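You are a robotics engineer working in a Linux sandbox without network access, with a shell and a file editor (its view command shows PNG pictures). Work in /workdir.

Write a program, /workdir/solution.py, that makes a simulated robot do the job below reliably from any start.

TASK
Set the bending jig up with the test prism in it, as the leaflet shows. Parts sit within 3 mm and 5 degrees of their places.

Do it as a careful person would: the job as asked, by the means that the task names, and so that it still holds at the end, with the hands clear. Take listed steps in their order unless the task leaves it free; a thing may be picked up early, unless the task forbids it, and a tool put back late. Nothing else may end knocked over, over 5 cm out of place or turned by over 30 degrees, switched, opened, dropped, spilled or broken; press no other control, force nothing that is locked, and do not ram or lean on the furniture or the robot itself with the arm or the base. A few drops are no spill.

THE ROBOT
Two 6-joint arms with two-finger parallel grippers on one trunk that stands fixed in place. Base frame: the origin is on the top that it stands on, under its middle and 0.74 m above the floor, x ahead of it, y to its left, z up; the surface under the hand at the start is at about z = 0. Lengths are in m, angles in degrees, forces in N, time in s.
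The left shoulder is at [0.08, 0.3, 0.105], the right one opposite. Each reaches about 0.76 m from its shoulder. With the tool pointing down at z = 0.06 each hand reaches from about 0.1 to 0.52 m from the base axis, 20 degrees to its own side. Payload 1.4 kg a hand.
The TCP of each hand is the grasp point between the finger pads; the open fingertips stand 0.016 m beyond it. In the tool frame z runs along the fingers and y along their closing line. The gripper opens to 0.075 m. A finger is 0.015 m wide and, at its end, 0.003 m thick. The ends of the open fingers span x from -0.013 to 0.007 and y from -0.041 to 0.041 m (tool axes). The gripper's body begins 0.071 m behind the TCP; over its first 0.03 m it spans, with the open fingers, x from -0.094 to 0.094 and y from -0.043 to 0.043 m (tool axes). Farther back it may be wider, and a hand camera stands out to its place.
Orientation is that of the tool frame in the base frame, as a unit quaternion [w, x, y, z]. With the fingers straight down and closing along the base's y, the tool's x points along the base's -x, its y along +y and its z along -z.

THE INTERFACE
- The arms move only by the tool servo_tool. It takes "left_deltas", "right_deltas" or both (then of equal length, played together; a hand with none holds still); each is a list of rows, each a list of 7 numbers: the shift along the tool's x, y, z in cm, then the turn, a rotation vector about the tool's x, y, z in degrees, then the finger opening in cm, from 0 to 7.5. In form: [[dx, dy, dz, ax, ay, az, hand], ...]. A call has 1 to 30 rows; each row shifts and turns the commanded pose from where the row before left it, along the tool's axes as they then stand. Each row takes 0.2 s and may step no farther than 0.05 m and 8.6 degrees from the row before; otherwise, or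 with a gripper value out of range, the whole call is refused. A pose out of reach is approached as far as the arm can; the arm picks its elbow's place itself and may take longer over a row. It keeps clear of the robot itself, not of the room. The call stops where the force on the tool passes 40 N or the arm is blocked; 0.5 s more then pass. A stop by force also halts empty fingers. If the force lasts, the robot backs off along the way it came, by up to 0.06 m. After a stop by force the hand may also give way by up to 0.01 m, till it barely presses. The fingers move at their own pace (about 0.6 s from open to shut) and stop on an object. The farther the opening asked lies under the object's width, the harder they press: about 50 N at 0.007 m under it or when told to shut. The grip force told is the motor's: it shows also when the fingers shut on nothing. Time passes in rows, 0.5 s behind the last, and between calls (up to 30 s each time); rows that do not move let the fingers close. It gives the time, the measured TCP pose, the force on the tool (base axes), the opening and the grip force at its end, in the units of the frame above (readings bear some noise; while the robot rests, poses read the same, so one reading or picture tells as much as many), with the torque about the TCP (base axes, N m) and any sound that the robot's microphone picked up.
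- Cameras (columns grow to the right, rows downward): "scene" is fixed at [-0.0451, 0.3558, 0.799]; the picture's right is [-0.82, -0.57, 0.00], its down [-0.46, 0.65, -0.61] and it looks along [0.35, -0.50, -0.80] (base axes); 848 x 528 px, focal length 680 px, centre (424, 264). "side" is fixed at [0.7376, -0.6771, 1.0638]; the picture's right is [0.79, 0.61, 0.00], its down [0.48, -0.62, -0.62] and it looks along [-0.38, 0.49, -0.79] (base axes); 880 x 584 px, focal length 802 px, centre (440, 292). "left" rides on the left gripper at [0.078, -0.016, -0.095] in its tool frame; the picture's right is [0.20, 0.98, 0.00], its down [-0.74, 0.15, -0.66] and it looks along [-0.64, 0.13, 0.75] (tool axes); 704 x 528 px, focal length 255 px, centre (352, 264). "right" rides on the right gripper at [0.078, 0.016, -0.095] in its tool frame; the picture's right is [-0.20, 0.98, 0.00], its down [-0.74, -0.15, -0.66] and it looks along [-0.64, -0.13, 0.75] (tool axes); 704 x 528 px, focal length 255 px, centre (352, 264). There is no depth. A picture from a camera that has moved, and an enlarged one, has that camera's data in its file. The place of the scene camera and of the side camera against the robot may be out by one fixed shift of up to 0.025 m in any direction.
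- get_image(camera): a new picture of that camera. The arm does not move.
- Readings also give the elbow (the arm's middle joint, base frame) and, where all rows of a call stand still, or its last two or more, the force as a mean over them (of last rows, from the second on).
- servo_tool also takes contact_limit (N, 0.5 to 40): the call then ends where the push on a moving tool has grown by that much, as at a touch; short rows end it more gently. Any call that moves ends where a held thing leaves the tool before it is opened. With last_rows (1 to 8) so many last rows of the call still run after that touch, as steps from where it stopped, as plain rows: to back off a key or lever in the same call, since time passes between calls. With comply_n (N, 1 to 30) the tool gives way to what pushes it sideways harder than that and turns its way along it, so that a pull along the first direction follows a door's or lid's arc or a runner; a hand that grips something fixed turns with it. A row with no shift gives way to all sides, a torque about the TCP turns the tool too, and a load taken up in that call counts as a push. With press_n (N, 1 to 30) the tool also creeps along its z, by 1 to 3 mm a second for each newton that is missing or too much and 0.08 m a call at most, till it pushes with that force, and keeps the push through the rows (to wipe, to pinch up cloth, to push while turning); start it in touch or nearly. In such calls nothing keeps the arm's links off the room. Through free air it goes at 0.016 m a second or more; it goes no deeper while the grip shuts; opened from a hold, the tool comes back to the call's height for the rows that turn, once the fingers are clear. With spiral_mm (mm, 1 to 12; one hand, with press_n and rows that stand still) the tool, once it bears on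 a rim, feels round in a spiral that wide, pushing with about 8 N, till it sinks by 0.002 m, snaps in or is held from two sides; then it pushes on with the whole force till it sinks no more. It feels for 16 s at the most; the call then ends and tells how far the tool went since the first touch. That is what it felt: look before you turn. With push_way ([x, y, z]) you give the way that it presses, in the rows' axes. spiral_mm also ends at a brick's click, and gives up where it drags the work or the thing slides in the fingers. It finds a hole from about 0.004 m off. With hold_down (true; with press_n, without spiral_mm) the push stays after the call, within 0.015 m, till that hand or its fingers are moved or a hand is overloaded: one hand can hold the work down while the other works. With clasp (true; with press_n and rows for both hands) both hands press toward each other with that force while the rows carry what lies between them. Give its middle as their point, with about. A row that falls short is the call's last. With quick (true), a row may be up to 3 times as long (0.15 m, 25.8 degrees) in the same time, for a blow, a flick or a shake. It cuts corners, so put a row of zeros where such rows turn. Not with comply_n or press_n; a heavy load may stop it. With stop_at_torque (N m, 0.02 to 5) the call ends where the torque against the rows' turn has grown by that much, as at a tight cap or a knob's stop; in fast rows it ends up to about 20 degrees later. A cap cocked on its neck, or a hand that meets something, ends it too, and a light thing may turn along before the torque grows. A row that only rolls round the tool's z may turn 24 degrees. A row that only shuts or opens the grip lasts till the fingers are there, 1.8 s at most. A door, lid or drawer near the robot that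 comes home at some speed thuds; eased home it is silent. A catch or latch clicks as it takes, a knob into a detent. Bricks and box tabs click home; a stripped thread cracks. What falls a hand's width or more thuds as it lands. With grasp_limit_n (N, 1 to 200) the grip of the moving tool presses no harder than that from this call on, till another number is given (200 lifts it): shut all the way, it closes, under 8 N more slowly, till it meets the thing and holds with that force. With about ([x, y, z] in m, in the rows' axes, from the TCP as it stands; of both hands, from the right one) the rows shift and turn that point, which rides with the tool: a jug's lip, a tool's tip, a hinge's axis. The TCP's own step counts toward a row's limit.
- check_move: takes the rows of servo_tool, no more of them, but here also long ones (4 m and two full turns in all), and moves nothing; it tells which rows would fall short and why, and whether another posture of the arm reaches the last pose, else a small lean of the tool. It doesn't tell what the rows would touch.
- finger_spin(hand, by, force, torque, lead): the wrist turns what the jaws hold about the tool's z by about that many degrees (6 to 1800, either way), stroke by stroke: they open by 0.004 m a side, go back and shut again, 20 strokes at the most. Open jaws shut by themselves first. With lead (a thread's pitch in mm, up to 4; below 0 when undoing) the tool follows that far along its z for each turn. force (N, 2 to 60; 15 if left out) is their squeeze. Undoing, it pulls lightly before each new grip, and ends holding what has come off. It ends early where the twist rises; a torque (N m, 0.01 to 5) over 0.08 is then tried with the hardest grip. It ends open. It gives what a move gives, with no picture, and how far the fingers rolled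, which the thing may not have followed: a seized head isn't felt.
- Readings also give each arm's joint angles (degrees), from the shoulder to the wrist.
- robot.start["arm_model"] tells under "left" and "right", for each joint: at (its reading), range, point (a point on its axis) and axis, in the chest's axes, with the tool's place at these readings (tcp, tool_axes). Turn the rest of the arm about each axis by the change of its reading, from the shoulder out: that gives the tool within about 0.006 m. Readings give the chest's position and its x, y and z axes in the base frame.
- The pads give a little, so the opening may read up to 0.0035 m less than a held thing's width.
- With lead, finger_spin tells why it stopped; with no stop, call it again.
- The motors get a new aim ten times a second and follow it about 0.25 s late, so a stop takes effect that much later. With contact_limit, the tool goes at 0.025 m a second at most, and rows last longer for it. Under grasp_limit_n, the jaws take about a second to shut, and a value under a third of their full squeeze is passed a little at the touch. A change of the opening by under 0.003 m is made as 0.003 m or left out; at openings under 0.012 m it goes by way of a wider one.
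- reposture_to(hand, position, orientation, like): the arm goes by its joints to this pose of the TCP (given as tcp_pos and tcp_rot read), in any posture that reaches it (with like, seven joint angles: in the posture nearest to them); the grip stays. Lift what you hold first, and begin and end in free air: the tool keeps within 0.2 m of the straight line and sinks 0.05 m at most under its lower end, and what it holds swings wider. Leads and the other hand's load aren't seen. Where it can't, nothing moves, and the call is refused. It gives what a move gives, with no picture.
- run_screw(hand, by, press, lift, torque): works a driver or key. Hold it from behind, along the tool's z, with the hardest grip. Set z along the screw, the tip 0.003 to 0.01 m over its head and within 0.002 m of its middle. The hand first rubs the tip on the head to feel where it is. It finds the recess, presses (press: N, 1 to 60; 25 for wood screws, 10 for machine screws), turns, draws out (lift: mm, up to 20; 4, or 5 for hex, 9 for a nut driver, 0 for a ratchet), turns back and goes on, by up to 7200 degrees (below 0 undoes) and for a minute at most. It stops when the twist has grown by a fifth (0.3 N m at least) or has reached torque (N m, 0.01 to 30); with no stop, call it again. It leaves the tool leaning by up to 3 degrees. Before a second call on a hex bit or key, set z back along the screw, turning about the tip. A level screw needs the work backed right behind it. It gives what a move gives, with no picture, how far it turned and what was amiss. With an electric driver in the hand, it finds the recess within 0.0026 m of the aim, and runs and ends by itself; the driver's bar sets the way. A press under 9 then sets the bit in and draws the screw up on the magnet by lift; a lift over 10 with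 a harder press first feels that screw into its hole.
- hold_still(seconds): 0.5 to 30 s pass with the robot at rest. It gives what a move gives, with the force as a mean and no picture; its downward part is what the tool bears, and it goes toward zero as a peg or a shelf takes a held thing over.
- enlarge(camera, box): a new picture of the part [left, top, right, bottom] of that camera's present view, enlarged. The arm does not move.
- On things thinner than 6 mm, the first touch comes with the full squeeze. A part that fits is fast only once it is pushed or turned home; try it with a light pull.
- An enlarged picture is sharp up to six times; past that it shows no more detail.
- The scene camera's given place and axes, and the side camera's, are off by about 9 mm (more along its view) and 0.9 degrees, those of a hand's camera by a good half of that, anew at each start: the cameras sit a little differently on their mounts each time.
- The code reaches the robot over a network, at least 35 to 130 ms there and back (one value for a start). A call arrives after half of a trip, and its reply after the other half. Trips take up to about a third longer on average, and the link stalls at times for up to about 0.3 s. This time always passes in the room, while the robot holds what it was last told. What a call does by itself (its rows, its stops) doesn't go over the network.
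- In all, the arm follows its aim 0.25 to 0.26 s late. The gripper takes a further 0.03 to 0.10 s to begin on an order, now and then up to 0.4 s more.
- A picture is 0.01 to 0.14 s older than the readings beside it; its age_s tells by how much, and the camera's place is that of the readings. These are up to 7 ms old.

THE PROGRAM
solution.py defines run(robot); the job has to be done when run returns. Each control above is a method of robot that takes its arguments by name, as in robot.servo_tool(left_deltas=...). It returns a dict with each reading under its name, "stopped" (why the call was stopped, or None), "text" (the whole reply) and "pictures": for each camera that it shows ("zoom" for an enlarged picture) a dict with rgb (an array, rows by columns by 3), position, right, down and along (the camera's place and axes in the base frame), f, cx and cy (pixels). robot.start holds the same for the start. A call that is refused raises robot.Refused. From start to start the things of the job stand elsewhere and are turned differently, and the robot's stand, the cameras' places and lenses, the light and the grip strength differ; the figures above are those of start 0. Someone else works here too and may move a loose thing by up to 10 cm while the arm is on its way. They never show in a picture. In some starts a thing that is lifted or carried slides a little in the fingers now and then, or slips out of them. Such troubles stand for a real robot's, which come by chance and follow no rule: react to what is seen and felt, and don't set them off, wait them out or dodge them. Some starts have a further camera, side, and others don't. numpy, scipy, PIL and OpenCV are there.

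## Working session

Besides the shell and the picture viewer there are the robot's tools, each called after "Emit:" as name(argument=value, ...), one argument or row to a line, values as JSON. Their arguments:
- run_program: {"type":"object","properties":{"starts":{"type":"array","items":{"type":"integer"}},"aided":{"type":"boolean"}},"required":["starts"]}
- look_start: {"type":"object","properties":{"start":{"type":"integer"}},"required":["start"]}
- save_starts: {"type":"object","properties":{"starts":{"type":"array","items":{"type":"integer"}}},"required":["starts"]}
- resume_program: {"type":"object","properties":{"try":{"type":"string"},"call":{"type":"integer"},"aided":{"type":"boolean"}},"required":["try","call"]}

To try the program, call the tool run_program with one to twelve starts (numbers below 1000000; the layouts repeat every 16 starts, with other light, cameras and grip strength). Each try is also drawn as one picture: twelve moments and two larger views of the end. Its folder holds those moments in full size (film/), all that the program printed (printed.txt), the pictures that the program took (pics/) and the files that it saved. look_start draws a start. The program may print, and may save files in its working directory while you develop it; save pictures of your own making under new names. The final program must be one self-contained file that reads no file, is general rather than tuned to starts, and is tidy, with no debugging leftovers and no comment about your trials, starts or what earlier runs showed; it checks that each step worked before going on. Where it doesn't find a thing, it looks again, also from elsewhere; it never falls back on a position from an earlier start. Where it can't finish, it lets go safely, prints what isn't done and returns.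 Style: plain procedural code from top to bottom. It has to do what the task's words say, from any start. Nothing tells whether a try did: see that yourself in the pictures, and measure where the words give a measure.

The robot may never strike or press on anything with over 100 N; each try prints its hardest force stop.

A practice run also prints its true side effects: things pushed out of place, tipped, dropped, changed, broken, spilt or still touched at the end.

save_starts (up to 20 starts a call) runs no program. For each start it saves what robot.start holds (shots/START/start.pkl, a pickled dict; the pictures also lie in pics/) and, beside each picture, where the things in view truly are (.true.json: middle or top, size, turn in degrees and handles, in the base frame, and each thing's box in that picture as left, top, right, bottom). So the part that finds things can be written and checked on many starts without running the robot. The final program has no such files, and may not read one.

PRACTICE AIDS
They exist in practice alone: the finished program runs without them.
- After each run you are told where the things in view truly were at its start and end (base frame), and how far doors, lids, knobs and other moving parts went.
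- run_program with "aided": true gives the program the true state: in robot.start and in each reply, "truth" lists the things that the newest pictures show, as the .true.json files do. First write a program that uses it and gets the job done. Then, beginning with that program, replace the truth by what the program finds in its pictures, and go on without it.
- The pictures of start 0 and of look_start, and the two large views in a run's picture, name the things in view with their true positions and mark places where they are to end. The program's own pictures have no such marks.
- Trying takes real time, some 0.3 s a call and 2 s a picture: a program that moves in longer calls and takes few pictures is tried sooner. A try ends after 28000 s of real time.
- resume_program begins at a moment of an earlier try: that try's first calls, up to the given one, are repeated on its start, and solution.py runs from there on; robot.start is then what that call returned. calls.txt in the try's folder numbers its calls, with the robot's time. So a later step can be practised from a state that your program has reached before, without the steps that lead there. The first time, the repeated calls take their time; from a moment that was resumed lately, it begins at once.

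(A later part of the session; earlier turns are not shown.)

```bash
cd /workdir && cat src/1_geometry.py src/2_models.py
```

```text
"""Sets the bending jig up as its leaflet shows: rollers, prism, columns, crosshead, pressure pad.

Every part is found by fitting a model of its edges to the pictures. The hand cameras measure the
held part and its seat in the same picture, so the errors of the soft arms drop out.
"""
from functools import lru_cache
from itertools import chain, islice, product

import cv2
import numpy as np
from scipy.spatial import ConvexHull
from scipy.spatial.transform import Rotation

MM = 0.001
DEG = np.pi / 180
HANDS = ("left", "right")
UP = np.array([0.0, 0.0, 1.0])


# ---------------------------------------------------------------- frames

def turn(vector):
    return cv2.Rodrigues(np.array(vector, float))[0]


def turn_vector(R):
    return Rotation.from_matrix(R).as_rotvec()


def about(axis, angle):
    """Rotation about the x, y or z axis (0, 1, 2), in radians."""
    i, j = (axis + 1) % 3, (axis + 2) % 3
    R = np.eye(3)
    R[i, i] = R[j, j] = np.cos(angle)
    R[j, i] = np.sin(angle)
    R[i, j] = -R[j, i]
    return R


def frame(position=(0, 0, 0), R=None):
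    T = np.eye(4)
    T[:3, 3] = position
    if R is not None:
        T[:3, :3] = R
    return T


def shifted(x, y, z):
    """A shift given in mm."""
    return frame((x * MM, y * MM, z * MM))


def spun(axis, degrees):
    return frame(R=about(axis, degrees * DEG))


def inverse(T):
    return frame(-T[:3, :3].T @ T[:3, 3], T[:3, :3].T)


def moved(T, points):
    return np.asarray(points) @ T[:3, :3].T + T[:3, 3]


def raised(T, height):
    return frame((0, 0, height)) @ T


def blend(A, B, share):
    R = A[:3, :3] @ turn(share * turn_vector(A[:3, :3].T @ B[:3, :3]))
    return frame(A[:3, 3] + share * (B[:3, 3] - A[:3, 3]), R)


def gap(A, B):
    """Distance and angle between two poses."""
    return np.linalg.norm(A[:3, 3] - B[:3, 3]), np.arccos(np.clip(((A[:3, :3] * B[:3, :3]).sum() - 1) / 2, -1, 1))


def twist(A, B, pivot):
    """The shift of a pivot and the turn that lead from pose A to pose B, along A's axes."""
    step = inverse(A) @ B
    return np.concatenate([moved(step, pivot) - pivot, turn_vector(step[:3, :3])])


def twisted(A, change, pivot):
    return A @ frame(pivot + change[:3], turn(change[3:])) @ frame(-pivot)


def unit(v):
    return v / max(np.linalg.norm(v), 1e-12)


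# ---------------------------------------------------------------- arm kinematics
# Joints, alike for both arms: pan, shoulder, elbow, wrist pitch, wrist yaw, roll.

UPPER_ARM, FOREARM, WRIST_LINK, ELBOW_BEND = 0.264, 0.2522, 0.074, 13.76 * DEG
WRIST_TO_TCP = np.array([0.044, 0.0, 0.1663])
ROOT = {"left": np.array([0.06, 0.3, 0.105]), "right": np.array([0.06, -0.3, 0.105])}
LOWEST = np.array([-140, -80, 20, -86, -85, -116]) * DEG
HIGHEST = np.array([140, 112, 168, 86.5, 85, 116]) * DEG
USUAL_JOINTS = np.array([0, 25, 75, 81, 0, 0]) * DEG
DOWN = np.diag([-1.0, 1.0, -1.0])


def tool_pose(hand, q):
    pan = about(2, q[0])
    slope = q[1] + q[2] - ELBOW_BEND
    out = 0.02 + UPPER_ARM * np.sin(q[1]) + FOREARM * np.sin(slope)
    up = UPPER_ARM * np.cos(q[1]) + FOREARM * np.cos(slope)
    link = pan @ about(1, q[1] + q[2] + q[3])
    R = link @ about(0, q[4]) @ about(2, q[5])
    return frame(ROOT[hand] + pan @ [out, 0, up] + link[:, 2] * WRIST_LINK + R @ WRIST_TO_TCP, R)


def joints_for(hand, T):
    """Joint angles for a tool pose; out of reach, the elbow's angle falls below its range."""
    w = T[:3, 3] - T[:3, :3] @ WRIST_TO_TCP - ROOT[hand]
    pan = np.arctan2(w[1], w[0])
    M = about(2, -pan) @ T[:3, :3]
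    pitch = np.arctan2(M[0, 2], M[2, 2]) % (2 * np.pi)
    out = np.hypot(w[0], w[1]) - 0.02 - WRIST_LINK * np.sin(pitch)
    up = w[2] - WRIST_LINK * np.cos(pitch)
    cosine = (out ** 2 + up ** 2 - UPPER_ARM ** 2 - FOREARM ** 2) / (2 * UPPER_ARM * FOREARM)
    bend = np.arccos(min(max(cosine, -1), 1))
    shoulder = np.arctan2(out, up) - np.arctan2(FOREARM * np.sin(bend), UPPER_ARM + FOREARM * np.cos(bend))
    elbow = bend + ELBOW_BEND
    return np.array([pan, shoulder, elbow, pitch - shoulder - elbow,
                     -np.arctan2(M[1, 2], np.hypot(M[0, 2], M[2, 2])), np.arctan2(M[1, 0], M[1, 1])])


def joint_room(q):
    return min((q - LOWEST).min(), (HIGHEST - q).min())


# ---------------------------------------------------------------- models (measures in mm)
# A model has edges and coloured spots to be matched with pictures, and convex solids that hide
# things and are in the way. Its riders are (model, pose) pairs that move with it.

# Lightness and blueness against the table's, each with its tolerance.
COLOURS = {"table": (-0.05, 0.2, 0.0, 0.07), "slate": (-0.45, 0.22, 0.22, 0.09), "grey": (-0.45, 0.22, 0.11, 0.08),
           "stone": (0.12, 0.16, -0.03, 0.06), "blue": (-0.35, 0.35, 0.85, 0.3), "brass": (-0.35, 0.4, -0.45, 0.22),
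           "print": (-0.65, 0.3, 0.25, 0.2), "steel": (-0.25, 0.45, 0.06, 0.1)}


def convex(points):
    points = np.asarray(points, float)
    middle = (points.min(0) + points.max(0)) / 2
    return {"planes": np.unique(ConvexHull(points).equations.round(6), axis=0), "middle": middle,
            "radius": np.linalg.norm(points - middle, axis=1).max(), "corners": points}


def empty_model():
    return {"lines": [], "rings": [], "flanks": [], "solids": [], "spots": [], "colours": [], "riders": []}


def rectangle(x0, x1, y0, y1, z):
    return [(x0, y0, z), (x1, y0, z), (x1, y1, z), (x0, y1, z)]


def circle(count):
    angles = np.arange(count) * 2 * np.pi / count
    return np.stack([np.cos(angles), np.sin(angles), 0 * angles], 1)


def add_loft(model, loops, faint=()):
    """A solid through some loops of corners; the faint loops give no edges."""
    loops = [np.array(loop, float) * MM for loop in loops]
    for k, loop in enumerate(loops):
        if k not in faint:
            model["lines"] += zip(loop, np.roll(loop, 1, axis=0))
    for lower, upper in zip(loops, loops[1:]):
        model["lines"] += zip(lower, upper)
    model["solids"].append(convex(np.vstack(loops)))


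def add_box(model, x0, x1, y0, y1, z0, z1, faint=()):
    add_loft(model, [rectangle(x0, x1, y0, y1, z0), rectangle(x0, x1, y0, y1, z1)], faint)


def add_turned(model, x, y, profile, bore=None, faint=()):
    """A round solid from (radius, height) pairs, with the mouth of a bore in its top."""
    profile = np.array(profile, float) * MM
    foot = np.array([x, y, 0]) * MM
    model["rings"] += [(foot + z * UP, r) for k, (r, z) in enumerate(profile) if k not in faint]
    if bore:
        model["rings"].append((foot + profile[-1, 1] * UP, bore * MM))
    model["flanks"] += [(foot, lower, upper) for lower, upper in zip(profile, profile[1:])]
    model["solids"].append(convex(np.vstack([foot + z * UP + r * circle(16) for r, z in profile])))


def add_hull(model, points):
    """A solid that gives no edges."""
    model["solids"].append(convex(np.array(points, float) * MM))


def add_spots(model, colour, points):
    for point in points:
        model["spots"].append(np.array(point, float) * MM)
        model["colours"].append(list(COLOURS).index(colour))


def along(a, b, step):
    """Points along a line, and its direction at each."""
    count = int(np.linalg.norm(b - a) / step + 0.45)
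    return a + np.outer((np.arange(count) + 0.5) / max(count, 1), b - a), np.tile(unit(b - a), (count, 1))


def probes(solid, step):
    """A solid's corners, and points along its edges."""
    hull = ConvexHull(solid["corners"])
    points = [hull.points[hull.vertices]]
    for face, (corners, neighbours) in enumerate(zip(hull.simplices, hull.neighbors)):
        for k, other in enumerate(neighbours):
            if other > face and hull.equations[face, :3] @ hull.equations[other, :3] < 0.999:
                points.append(along(*hull.points[np.delete(corners, k)], step)[0])
    return np.vstack(points)


def finished(model, step, probe_step=8, room=None):
    """Adds the points that are matched and probed; `room` is a solid to keep out of in place of its own."""
    pieces = [(np.zeros((0, 3)),) * 2] + [along(a, b, step * MM) for a, b in model["lines"]]
    for centre, radius in model["rings"]:
        spokes = circle(int(9 * radius / (step * MM)))
        pieces.append((centre + radius * spokes, np.cross(UP, spokes)))
    solids = [room] if room else model["solids"]
    corners = np.vstack([solid["corners"] for solid in solids])
    model.update(points=np.vstack([p for p, _ in pieces]), tangents=np.vstack([t for _, t in pieces]),
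                 spots=np.array(model["spots"]), colours=np.array(model["colours"]), step=step * MM,
                 corners=corners[ConvexHull(corners).vertices], low=corners.min(0), high=corners.max(0),
                 middle=(corners.min(0) + corners.max(0)) / 2, radius=np.linalg.norm(np.ptp(corners, axis=0)) / 2,
                 probes=np.vstack([probes(solid, probe_step * MM) for solid in solids]),
                 planes=np.vstack([solid["planes"] for solid in solids]),
                 first_planes=np.cumsum([0] + [len(solid["planes"]) for solid in solids[:-1]]))
    return model


def base_model():
    model = empty_model()
    add_box(model, -99.5, 99.5, -79.5, 79.5, 2.5, 17.5)
    for s in (1, -1):
        add_turned(model, 0, 58 * s, [(13.95, 18), (13.95, 40)], bore=8.7)
        add_spots(model, "brass", 11.5 * circle(6) + (0, 58 * s, 40))
        add_turned(model, 86.5 * s, 0, [(5, 18), (5, 48.5), (1.5, 52)], faint=[0])
        x = 50 * s
        add_box(model, x - 3.9, x + 3.9, -33, 33, 18, 29.8, faint=[0])
        for t in (1, -1):
            add_loft(model, [rectangle(x - 14, x + 14, t * inner, t * 39, z)
                             for inner, z in ((33, 18), (33, 44.5), (35.5, 48))], faint=[1])
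            for k in (1, -1):
                add_loft(model, [rectangle(x + k * side, x + k * 14, t * inner, t * 33, z)
                                 for side, inner, z in ((5.5, 21.5, 18), (5.5, 21.5, 44.5), (8, 24.5, 48))], faint=[1])
    add_spots(model, "slate", product((-88, -55, 55, 88), (-68, 68), [18]))
    add_spots(model, "slate", product((-88, 88), (-35, 35), [18]))
    return finished(model, 2)


def board_model():
    model = empty_model()
    add_box(model, -104.6, 104.6, -59.7, 59.7, 0.3, 7.6)
    for s in (1, -1):
        add_turned(model, -60, 35 * s, [(12.95, 8), (12.95, 32)], bore=8.5)
        for x in (20, 75):
            for k in (1, -1):
                add_box(model, x + 6 * k, x + 8.9 * k, 23.1 * s, 28.9 * s, 8, 21.8)
    for x in (20, 75):
        add_hull(model, rectangle(x - 4, x + 4, -30, 30, 8) + rectangle(x - 4, x + 4, -30, 30, 16))
    add_spots(model, "grey", product((-95, -20, 47, 95), (-50, 0, 50), [8]))
    add_spots(model, "table", [*product((-70, 0, 70), (-78, 78), [0]), (-123, 0, 0), (123, 0, 0)])
    return finished(model, 2)


def rod_model(radius, length, chamfer):
    model = empty_model()
    half = length / 2
    add_turned(model, 0, 0, [(radius - chamfer, -half), (radius, chamfer - half),
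                             (radius, half - chamfer), (radius - chamfer, half)])
    add_spots(model, "steel", [(0, 0, k * half / 4) for k in range(-3, 4)])
    return finished(model, 1.2, 15)


def prism_model():
    model = empty_model()
    add_box(model, -80, 80, -19.8, 19.8, -19.8, 19.8)
    add_spots(model, "stone", product((-70, -35, 0, 35, 70), (-10, 10), [20]))
    return finished(model, 2)


def crosshead_model():
    model = empty_model()
    add_box(model, -45.7, 45.7, -15.5, 15.5, 16, 31.8)
    add_turned(model, 0, 0, [(14.5, 32), (14.5, 39)], bore=11.1)
    for s in (1, -1):
        add_turned(model, 58 * s, 0, [(15.45, 0.1), (15.45, 32)], bore=7.25)
        add_box(model, 34.2 * s, 41.9 * s, -15.6, 15.6, 0, 16, faint=[1])
    add_spots(model, "blue", [*product((-42, -28, 28, 42), (-9, 9), [30]), (-69, 0, 30), (69, 0, 30)])
    return finished(model, 1.5)


def pad_model():
    model = empty_model()
    add_turned(model, 0, 0, [(17, 8.5), (17, 19.5), (14.5, 22)])
    add_turned(model, 0, 0, [(8, 0), (9.2, 1.5), (9.2, 8.5)], faint=[1, 2])
    add_spots(model, "grey", 9 * circle(8) + (0, 0, 20))
    add_spots(model, "table", 36 * circle(8) + (0, 0, 12))
    return finished(model, 1)


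def leaflet_model():
    """Its place is known only roughly, so it is given some room; but fingertips may come up to its foot."""
    model = empty_model()
    face = frame((0, -96.5, 4), about(0, 60 * DEG))
    add_loft(model, [moved(face, rectangle(-210, 210, 0, 300, z)) for z in (-4, 0)], faint=[0])
    add_loft(model, [moved(face, rectangle(107, 198, 27, 100, z)) for z in (-1, 0.1)], faint=[0])
    add_hull(model, rectangle(-210, 210, -90, 96, 0) + rectangle(-150, 150, 0, 40, 150))
    dark = [(118, 38), (185, 38), (118, 88), (185, 88), (-170, 183), (-130, 180), (25, 55), (75, 50)]
    blank = [(20, 282), (90, 282), (170, 282), (-150, 148), (-50, 146), (50, 120), (-130, 225), (50, 18)]
    add_spots(model, "print", moved(face, [(u, v, 0.2) for u, v in dark]))
    add_spots(model, "stone", moved(face, [(u, v, 0.2) for u, v in blank]))
    room = np.vstack([moved(face, rectangle(-220, 220, 55, 310, 10)), rectangle(-220, 220, -93, 106, 0)])
    return finished(model, 4, 20, convex(room * MM))


def stand_model():
    """The mast and the arms' feet."""
    model = empty_model()
    for x, y, radius, height in ((0, 0, 60, 110), (0, 0, 35, 500), (60, 300, 55, 170), (60, -300, 55, 170)):
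        add_hull(model, np.vstack([radius * circle(10) + (x, y, z) for z in (0, height)]))
    return finished(model, 4, 25)


def add_fingers(model, opening):
    for s in (1, -1):
        front, back, outer, heel, knee = [(np.array(line) + [0, opening / 2, 0]) * [1, s, 1] for line in (
            [(7.1, 0.05, 15.5), (7.25, 0.05, 1.7), (7.2, 3.35, -52)],
            [(-3.8, 0.05, 15.5), (-16.3, 0.05, 1.7), (-31.5, 1.1, -15), (-46.7, 2.1, -32), (-55, 2.7, -41.5)],
            [(6.9, 2.8, 15.9), (7.1, 7.65, -11.7), (7, 23.7, -50)],
            [(7, 29, -62), (7, 4, -62), (7, 29, -72), (7, 4, -72), (-80, 4, -70), (-80, 25, -70)],
            [(7.2, 0.9, -11.7), (-28.5, 0.9, -11.7), (-28.5, 6, -11.7)])]
        for line in (front, back, outer, np.array([front[0], back[0]]), np.array([front[0], outer[0]])):
            model["lines"] += zip(line * MM, line[1:] * MM)
        add_hull(model, np.vstack([front[:2], back[:2], outer[:2], knee, back[0] + [0, 2.7 * s, 0]]))
        add_hull(model, np.vstack([knee, outer[1:], front[2], back[2:], heel]))


@lru_cache(64)
def finger_model(opening):
    """What a hand's camera sees of that hand, in the tool frame."""
    model = empty_model()
    add_fingers(model, opening)
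    add_hull(model, rectangle(-90, -2, -50, 50, -58.5) + rectangle(-90, -2, -50, 50, -150))
    return finished(model, 1, 50)


@lru_cache(64)
def hand_model(opening):
    """The room that fingers, body, camera and wrist take up, in the tool frame."""
    model = empty_model()
    add_fingers(model, opening)
    for s in (1, -1):
        inner, outer = s * (opening / 2 + 3), s * min(opening / 2 + 24, 45)
        add_hull(model, rectangle(-28, -27, inner, inner + 3 * s, -12)
                 + rectangle(-91, -27, inner, outer, -50) + rectangle(-94, -27, inner, outer, -71))
    add_hull(model, rectangle(-94, 76, -45, 45, -71) + rectangle(-94, 98, -48, 48, -95) + rectangle(-94, 98, -50, 50, -125))
    add_hull(model, np.vstack([95 * circle(8) + (-44, 0, z) for z in (-125, -215)]))
    return finished(model, 20, 10)


MODELS = {"base": base_model(), "board": board_model(), "roller": rod_model(5, 64, 0.8),
          "column": rod_model(7, 110, 2.1), "prism": prism_model(), "crosshead": crosshead_model(),
          "pad": pad_model(), "leaflet": leaflet_model(), "stand": stand_model()}
```

```bash
cd /workdir && cat src/3_fit.py src/4_belief.py
```

```text
# ---------------------------------------------------------------- fitting models to pictures
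# Poses in this section are in the camera's frame; screens are (model, pose) pairs that may hide things.

HUE_GAIN = 2.5
table_tones = {}


def pixels(picture, points):
    depth = np.maximum(points[..., 2], 1e-4)
    return np.stack([picture["cx"] + picture["f"] * points[..., 0] / depth,
                     picture["cy"] + picture["f"] * points[..., 1] / depth], -1)


def tones(picture, blur):
    """The blurred picture on a log scale, with its hues stressed against its lightness."""
    if blur not in picture:
        image = cv2.GaussianBlur(np.log(picture["rgb"].astype(np.float32) + 25), (0, 0), blur)
        picture[blur] = HUE_GAIN * image - (HUE_GAIN - 1) * image.mean(2, keepdims=True)
    return picture[blur]


def sampled(picture, blur, spots):
    at = (spots - 0.5).astype(np.float32)
    return cv2.remap(tones(picture, blur), at[..., 0], at[..., 1], cv2.INTER_LINEAR, borderMode=cv2.BORDER_REPLICATE)


def outline(model, eye):
    """Points and tangents of the fixed edges, and of the round parts' contours as seen from the eye."""
    pieces = [(model["points"], model["tangents"])]
    for foot, (r0, z0), (r1, z1) in model["flanks"]:
        e = eye - foot
        cosine = (r0 + (r1 - r0) / (z1 - z0) * (e[2] - z0)) / max(np.hypot(e[0], e[1]), 1e-9)
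        if abs(cosine) < 1:
            for s in (1, -1):
                spoke = about(2, np.arctan2(e[1], e[0]) + s * np.arccos(cosine))[:, 0]
                pieces.append(along(foot + r0 * spoke + z0 * UP, foot + r1 * spoke + z1 * UP, model["step"]))
    return np.vstack([p for p, _ in pieces]), np.vstack([t for _, t in pieces])


def hidden(model, eye, points, grow):
    """Which points lie behind or inside the model's solids, grown by so much."""
    covered = np.zeros(len(points), bool)
    rays = points - eye
    lengths = (rays * rays).sum(1)
    for solid in model["solids"]:
        towards = solid["middle"] - eye
        reach = rays @ towards
        share = np.clip(reach / lengths, 0, 1)
        near = ~covered & (towards @ towards - share * (2 * reach - share * lengths) < (solid["radius"] + abs(grow)) ** 2)
        if near.any():
            normals, offsets = solid["planes"][:, :3], solid["planes"][:, 3] - grow
            a, b = normals @ eye + offsets, points[near] @ normals.T + offsets
            cut = a / np.where(np.abs(a - b) < 1e-12, 1e-12, a - b)
            enter = np.where(a > 0, np.where(b > 0, 2, cut), 0).max(1)
            covered[near] = enter < np.where((a <= 0) & (b > 0), cut, 1).min(1)
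    return covered


def in_view(picture, points, screens):
    """Which points the picture shows."""
    spots = pixels(picture, points)
    rows, columns = picture["rgb"].shape[:2]
    shown = (points[:, 2] > 0.03) & (spots > 3).all(1) & (spots < [columns - 3, rows - 3]).all(1)
    for model, pose in screens:
        back = inverse(pose)
        shown[shown] = ~hidden(model, back[:3, 3], moved(back, points[shown]), 0.4 * MM)
    return shown


def own_edges(picture, model, pose, most=None):
    """The edge points that the model doesn't hide itself, and the edge's normal in the picture at each."""
    eye = inverse(pose)[:3, 3]
    points, tangents = outline(model, eye)
    if most and len(points) > most:
        some = np.linspace(0, len(points) - 1, most).astype(int)
        points, tangents = points[some], tangents[some]
    shown = ~hidden(model, eye, points, -0.2 * MM)
    points, tangents = points[shown], tangents[shown]
    seen = moved(pose, points)
    runs = (pixels(picture, moved(pose, points + 1e-4 * tangents)) - pixels(picture, seen)) / 1e-4
    lengths = np.linalg.norm(runs, axis=1)
    keep = (seen[:, 2] > 0.01) & (lengths * seen[:, 2] > 0.2 * picture["f"])
    return points[keep], runs[keep, ::-1] * [-1, 1] / lengths[keep, None]


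def visible_edges(picture, model, pose, screens):
    """The edges of a model and of its riders that the picture shows, and their share of all."""
    bodies = [(body, pose @ local) for body, local in [(model, np.eye(4)), *model["riders"]]]
    pieces = []
    for k, (body, place) in enumerate(bodies):
        points, normals = own_edges(picture, body, place)
        seen = moved(place, points)
        pieces.append((seen, normals, in_view(picture, seen, screens + bodies[:k] + bodies[k + 1:])))
    seen, normals, shown = map(np.concatenate, zip(*pieces))
    return moved(inverse(pose), seen[shown]), normals[shown], shown.sum() / max(len(shown), 1)


def edges_across(picture, spots, normals, reach):
    """Offsets and strengths (0 to 1) of the strongest steps in colour along each normal."""
    blur = 0.8 if reach <= 8 else 1.3 if reach <= 20 else 2.2
    step = 0.7 * blur
    offsets = np.arange(-int(reach / step) - 3, int(reach / step) + 4) * step
    profile = 0
    for side in (-2 * blur, 0, 2 * blur):
        at = (spots + side * normals[:, ::-1] * [1, -1])[:, None] + normals[:, None] * offsets[None, :, None]
        profile = profile + sampled(picture, blur, at) / 3
    slope = np.linalg.norm(profile[:, 2:] - profile[:, :-2], axis=2)
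    a, b, c = slope[:, :-2], slope[:, 1:-1], slope[:, 2:]
    peaks = np.where((b > a) & (b >= c), b, 0)
    places = offsets[2:-2] + 0.5 * step * (a - c) / np.minimum(a - 2 * b + c, -1e-6)
    best = np.argsort(-peaks, axis=1)[:, :4]
    peaks = np.take_along_axis(peaks, best, 1)
    return np.where(peaks > 0, np.take_along_axis(places, best, 1), 0), peaks ** 2 / (peaks ** 2 + 0.06 ** 2)


def fit(picture, model, expected, doubt, screens, start, spreads):
    """Moves the model from a start pose till its edges lie on those of the picture.

    `doubt` is the covariance of the expected pose, as a twist about the model's middle; `spreads` are
    the search widths in mm. Gives the pose and its covariance, the count and the share of the edge
    points that are in view, and as a score the share of these that was found.
    """
    pivot, pose, stiffness = model["middle"], start, np.linalg.inv(doubt)
    for spread in spreads:
        points, normals, share = visible_edges(picture, model, pose, screens)
        if len(points) < 12:
            return {"pose": start, "doubt": doubt, "count": 0, "share": 0.0, "score": 0.0}
        spots = pixels(picture, moved(pose, points))
        scale = MM * picture["f"] / np.median(moved(pose, points)[:, 2])
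        width = max(spread * scale, 0.7)
        offsets, strengths = edges_across(picture, spots, normals, 2.5 * width + 1)
        for narrowing in (1, 1, 1, 0.7, 0.7):
            seen = moved(pose, points)
            misses = offsets - ((pixels(picture, seen) - spots) * normals).sum(1)[:, None]
            likely = strengths * np.exp(-0.5 * (misses / (narrowing * width)) ** 2)
            weights = likely.sum(1) / (likely.sum(1) + 0.25) * np.sqrt(likely.max(1)) / (8 * width ** 2)
            across = np.column_stack([normals, -(normals * seen[:, :2]).sum(1) / seen[:, 2]])
            across = across * picture["f"] / seen[:, 2:] @ pose[:3, :3]
            rows = np.hstack([across, np.cross(points - pivot, across)])
            firmness = stiffness + (rows.T * weights) @ rows
            pull = (rows.T * weights) @ ((likely * misses).sum(1) / (likely.sum(1) + 1e-9))
            pose = twisted(pose, np.linalg.solve(firmness, pull - stiffness @ twist(expected, pose, pivot)), pivot)
    found = (strengths * np.exp(-0.5 * (misses / max(0.5 * scale, 1.0)) ** 2)).max(1)
    return {"pose": pose, "doubt": np.linalg.inv(firmness), "count": len(points), "share": share, "score": found.mean()}


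def worth(result):
    """A fit's score, marked down where little of the model is in view."""
    return result["score"] * min(1, 0.5 + result["share"])


# ---------------------------------------------------------------- searching pictures

EDGE_WAYS = 8


def level_grid(picture, camera, screens, level):
    """For every eighth pixel: where its ray comes down to a level, and whether no screen is in between."""
    rows, columns = picture["rgb"].shape[:2]
    u, v = np.meshgrid(np.arange(4, columns, 8), np.arange(4, rows, 8))
    rays = np.stack([(u - picture["cx"]) / picture["f"], (v - picture["cy"]) / picture["f"], 1 + 0 * u], -1)
    ends = (rays * ((camera[2, 3] - level) / np.maximum(-rays @ camera[2, :3], 0.05))[..., None]).reshape(-1, 3)
    return moved(camera, ends).reshape(rays.shape), in_view(picture, ends, screens).reshape(u.shape)


def colour_maps(picture, camera, screens):
    """How well each pixel matches each of COLOURS."""
    if "colours" not in picture:
        places, shown = level_grid(picture, camera, screens, 0)
        shown &= (np.abs(places[..., 0] - 0.35) < 0.35) & (np.abs(places[..., 1]) < 0.55)
        samples = tones(picture, 0.8)[4::8, 4::8]
        if shown.mean() > 0.15 or picture["camera"] not in table_tones:
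            samples = samples[shown] if shown.any() else samples.reshape(-1, 3)
            table_tones[picture["camera"]] = np.median(samples[samples.sum(1) >= np.percentile(samples.sum(1), 55)], 0)
        tint = tones(picture, 0.8) - table_tones[picture["camera"]]
        light, blue = tint.mean(2), (tint[..., 2] - tint[..., 0]) / HUE_GAIN
        picture["colours"] = np.array([np.exp(-0.5 * (((light - l) / dl) ** 2 + ((blue - b) / db) ** 2))
                                       for l, dl, b, db in COLOURS.values()])
    return picture["colours"]


def colour_match(picture, camera, model, pose, screens):
    """How well the picture's colours agree with the model's spots."""
    seen = moved(pose, model["spots"])
    shown = in_view(picture, seen, screens)
    columns, rows = pixels(picture, seen[shown]).astype(int).T
    return (colour_maps(picture, camera, screens)[model["colours"][shown], rows, columns].sum() + 0.4) / (shown.sum() + 1)


def gloss_match(picture, model, pose, screens):
    """How much a rod's place looks like one (0 to 1): shaded across, even along, and ending at its ends."""
    eye, (radius, _, half) = inverse(pose)[:3, 3], model["high"]
    spokes = np.array([about(2, np.arctan2(eye[1], eye[0]) + angle * DEG)[:, 0] for angle in range(-54, 55, 18)])
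    face = 2 * radius * abs(eye[2]) / np.hypot(eye[0], eye[1])
    below, above = [s * (half + 2 * MM + face * (s * eye[2] > half)) for s in (-1, 1)]
    heights = np.array([below, *np.linspace(-0.85, 0.85, 14) * half, above])
    seen = moved(pose, radius * spokes + heights[:, None, None] * UP)
    shown = in_view(picture, seen[1:-1].reshape(-1, 3), screens).reshape(14, -1).mean(1) > 0.7
    if shown.sum() < 6 or not shown[[0, -1]].any():
        return 0.0
    rows = sampled(picture, 0.8, pixels(picture, seen))
    body, ends = rows[1:-1][shown], (rows[[0, -1]] - rows[[1, -2]])[shown[[0, -1]]]
    contrast = min(body.mean(0).std(0).mean(), *np.sqrt((ends ** 2).mean((1, 2))))
    return contrast / (contrast + body.std(0).mean() + 0.03)


def answer_maps(picture, camera, screens, level, shrink):
    """Shrunken maps, side by side, of the edges in each direction and of each colour."""
    def small(image):
        return cv2.resize(image, None, fx=1 / shrink, fy=1 / shrink, interpolation=cv2.INTER_AREA)

    image = small(tones(picture, 0.8))
    gx, gy = cv2.Sobel(image, -1, 1, 0) / 4, cv2.Sobel(image, -1, 0, 1) / 4
    power = (gx * gx + gy * gy).sum(2)
    way = np.arctan2(2 * (gx * gy).sum(2), (gx * gx - gy * gy).sum(2)) / 2
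    edges = (power / (power + 0.15 ** 2) * np.cos(way - k * np.pi / EDGE_WAYS) ** 6 for k in range(EDGE_WAYS))
    edges = [cv2.GaussianBlur(cv2.dilate(edge, np.ones((3, 3))), (0, 0), 0.9) for edge in edges]
    clutter = 0.6 * sum(edges) / EDGE_WAYS
    maps = chain((1.5 * (edge - clutter) for edge in edges), map(small, colour_maps(picture, camera, screens)))
    shown = cv2.resize(level_grid(picture, camera, screens, level + MM)[1].astype(np.float32), image.shape[1::-1])
    return np.hstack([layer * shown + 0.2 * (1 - shown) for layer in maps]), image.shape[1]


def search(picture, camera, screens, model, rests, centre, reach, step):
    """The most promising poses, in the world, of a model that is shifted about from any of the rests.

    The rests are poses at the origin; the model is tried every `step` within `reach` (x, y) of `centre`,
    which lies on the surface that bears it.
    """
    back, maps, found = inverse(camera), {}, []
    size = min(0.45 * np.linalg.norm(camera[:3, 3] - centre), 60 * step)
    counts = np.ceil(2 * np.array(reach) / size).astype(int)
    halves = np.array(reach) / counts
    shifts = np.array(list(product(*[np.linspace(-h, h, int(2 * h / step) + 2) for h in halves], [0])))
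    offsets = (shifts @ back[:3, :3].T).astype(np.float32)
    for i, j in product(*map(range, counts)):
        tile = centre + np.append(halves * (2 * np.array([i, j]) + 1) - reach, 0)
        if not in_view(picture, moved(back, tile + shifts[::7]), []).any():
            continue
        shrink = 1.4 ** max(0, round(np.log(0.45 * step * picture["f"] / max(moved(back, tile)[2], 0.08)) / np.log(1.4)))
        if shrink not in maps:
            maps[shrink] = answer_maps(picture, camera, screens, centre[2], shrink)
        answers, width = maps[shrink]
        for rest in rests:
            pose = back @ frame(tile) @ rest
            points, normals = own_edges(picture, model, pose, 220)
            if len(points) < 12:
                continue
            ways = np.round(np.arctan2(normals[:, 1], normals[:, 0]) / np.pi * EDGE_WAYS) % EDGE_WAYS
            channels = np.concatenate([ways, EDGE_WAYS + model["colours"]]).astype(np.float32)
            seen = moved(pose, np.vstack([points, model["spots"]])).astype(np.float32)
            zoom = np.float32(picture["f"] / shrink) / np.maximum(seen[:, 2:] + offsets[:, 2], 0.02)
            u = np.clip((seen[:, :1] + offsets[:, 0]) * zoom + np.float32(picture["cx"] / shrink - 0.5), 0, width - 1)
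            v = (seen[:, 1:2] + offsets[:, 1]) * zoom + np.float32(picture["cy"] / shrink - 0.5)
            values = cv2.remap(answers, u + channels[:, None] * width, v, cv2.INTER_NEAREST, borderMode=cv2.BORDER_REPLICATE)
            scores = values[:len(points)].mean(0) * (0.25 + values[len(points):].mean(0))
            found.append((scores.max(), frame(tile + shifts[scores.argmax()]) @ rest))
    best = []
    for _, pose in sorted(found, key=lambda entry: -entry[0]):
        if len(best) < 4 and all(gap(pose, other)[0] > 3 * step or gap(pose, other)[1] > 20 * DEG for other in best):
            best.append(pose)
    return best


# ---------------------------------------------------------------- what is known
# One Kalman filter holds the errors of both arms and of the fixed cameras, and the places of all
# things on the table. Other things ride on the board, on the base or in a hand.

ORDER = ("roller 1", "roller 2", "prism", "column 1", "column 2", "crosshead", "pad")
BIG_THINGS, LOOSE_PARTS, RODS = ("leaflet", "base", "board"), ("crosshead", "prism", "pad"), ("roller", "column")
FIXED_CAMERAS = ("scene", "side")
# An arm's errors: lasting and passing joint offsets, then the shift and the tilt of its foot.
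ARM_DOUBT = np.concatenate([np.array([1, 1, 1, 2.6, 2.2, 2.6] + [0.2] * 6) * DEG, [25 * MM] * 3, [0.7 * DEG, 1.1 * DEG]])
TCP_DOUBT = 5 * MM
CAMERA_DOUBT = np.array([15 * MM] * 3 + [0.7 * DEG] * 3)
PLACE_DOUBT = np.array([40 * MM, 40 * MM, 20 * DEG])
MODEL_DOUBT = np.diag(np.array([0.3 * MM] * 3 + [0.2 * DEG] * 3) ** 2)
DOUBTS = {**dict.fromkeys(HANDS, ARM_DOUBT), **dict.fromkeys(FIXED_CAMERAS, CAMERA_DOUBT),
          **dict.fromkeys(BIG_THINGS + ORDER, PLACE_DOUBT)}
SLOTS = dict(zip(DOUBTS, np.split(np.arange(sum(map(len, DOUBTS.values()))), np.cumsum([*map(len, DOUBTS.values())]))))

rig = {}
arms = {}
belief = {}
things = {}
last_places = {}
tried_poses = {}


class Mishap(Exception):
    """A step that did not work."""


def kind(name):
    return name.split()[0]


def other_hand(hand):
    return HANDS[hand == "left"]


def model_of(name):
    return MODELS[kind(name)]


def arm_errors(hand, state):
    errors = (belief["mean"] if state is None else state)[SLOTS[hand]]
    foot = frame(ROOT[hand] + errors[12:15], turn([errors[15], errors[16], 0])) @ frame(-ROOT[hand])
    return errors[:6] + errors[6:12], foot


def true_tool(hand, joints=None, state=None):
    offsets, foot = arm_errors(hand, state)
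    return foot @ tool_pose(hand, (arms[hand]["joints"] if joints is None else joints) + offsets)


def joints_to(hand, pose):
    offsets, foot = arm_errors(hand, None)
    return joints_for(hand, inverse(foot) @ pose) - offsets


def camera_pose(picture, state=None):
    camera = picture["camera"]
    if camera in HANDS:
        return true_tool(camera, picture["joints"], state) @ arms[camera]["mount"]
    return twisted(picture["given"], (belief["mean"] if state is None else state)[SLOTS[camera]], np.zeros(3))


def pose_of(name, state=None):
    on, local = things[name]["on"], things[name]["local"]
    if on == "table":
        x, y, yaw = (belief["mean"] if state is None else state)[SLOTS[name]]
        return frame((x, y, 0), about(2, yaw)) @ local
    return (true_tool(on, state=state) if on in HANDS else pose_of(on, state)) @ local


def fade(slot, spread, kept=0.0):
    """Lets the filter forget all but a share of what it knows of some of its figures."""
    belief["mean"][slot] *= kept
    belief["doubt"][slot, :] *= kept
    belief["doubt"][:, slot] *= kept
    belief["doubt"][slot, slot] += (1 - kept ** 2) * spread ** 2


def put_on_table(name, pose, doubt=PLACE_DOUBT):
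    things[name] = {"on": "table", "local": frame((0, 0, pose[2, 3]), pose[:3, :3])}
    fade(SLOTS[name], doubt)
    belief["mean"][SLOTS[name][:2]] = pose[:2, 3]


def slopes_of(pose_at, state, slots, pivot):
    """A pose that depends on the filter's figures, and the slopes of its twist by some of them."""
    pose, slopes = pose_at(state), np.zeros((6, len(state)))
    for k in slots:
        slopes[:, k] = twist(pose, pose_at(state + 1e-5 * (np.arange(len(state)) == k)), pivot) / 1e-5
    return pose, slopes


def start_belief():
    """At first it is only known that each TCP lies close to where it is read, however the hand is turned."""
    spreads = np.concatenate(list(DOUBTS.values()))
    belief.update(mean=0 * spreads, doubt=np.diag(spreads ** 2))
    for hand in HANDS:
        slopes = slopes_of(lambda state: true_tool(hand, USUAL_JOINTS, state), belief["mean"], SLOTS[hand], np.zeros(3))[1][:3]
        shared = slopes @ belief["doubt"]
        belief["doubt"] -= shared.T @ np.linalg.solve(shared @ slopes.T + TCP_DOUBT ** 2 * np.eye(3), shared)


def expectation(name, picture, state):
    """The pose of a thing on the table in a camera's frame, its slopes by the filter's figures, and its doubt."""
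    expected, slopes = slopes_of(lambda figures: inverse(camera_pose(picture, figures)) @ pose_of(name, figures),
                                 state, (*SLOTS[picture["camera"]], *SLOTS[name]), model_of(name)["middle"])
    return expected, slopes, slopes @ belief["doubt"] @ slopes.T + MODEL_DOUBT


def learn(name, picture, result):
    """Takes the fit of a thing on the table into the filter; a surprise makes the filter less sure.

    The leaflet is mostly seen in part only, so its fits count little and teach nothing about other things.
    """
    state, rough = belief["mean"], name == "leaflet"
    taught = np.isin(np.arange(len(state)), SLOTS[name]) | (not rough)
    expected, slopes, doubt = expectation(name, picture, state)
    news = twist(expected, result["pose"], model_of(name)["middle"])
    surprise = np.clip(news @ np.linalg.solve(doubt + result["doubt"], news) / 14, 1, 4)
    widening = np.where(taught & slopes.any(0), np.sqrt(surprise), 1)
    belief["doubt"] = belief["doubt"] * np.outer(widening, widening)
    for _ in range(3):
        expected, slopes, doubt = expectation(name, picture, state)
        gain = taught[:, None] * (belief["doubt"] @ slopes.T @ np.linalg.inv(doubt))
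        news = twist(expected, result["pose"], model_of(name)["middle"]) + slopes @ (state - belief["mean"])
        state = belief["mean"] + gain @ news
    left, noise = np.eye(len(state)) - gain @ slopes, result["doubt"] + MODEL_DOUBT * (400 if rough else 1)
    belief.update(mean=state, doubt=left @ belief["doubt"] @ left.T + gain @ noise @ gain.T)


def lose(name):
    last_places.setdefault(name, []).append(moved(pose_of(name), model_of(name)["middle"]))
    del things[name]


def obstacles(but=()):
    return [(MODELS["stand"], np.eye(4))] + [(model_of(name), pose_of(name)) for name in things if name not in but]


def is_fitted(name):
    return name in things and "fitted" in things[name]


def held_by(hand):
    return [name for name in things if things[name]["on"] == hand]
```

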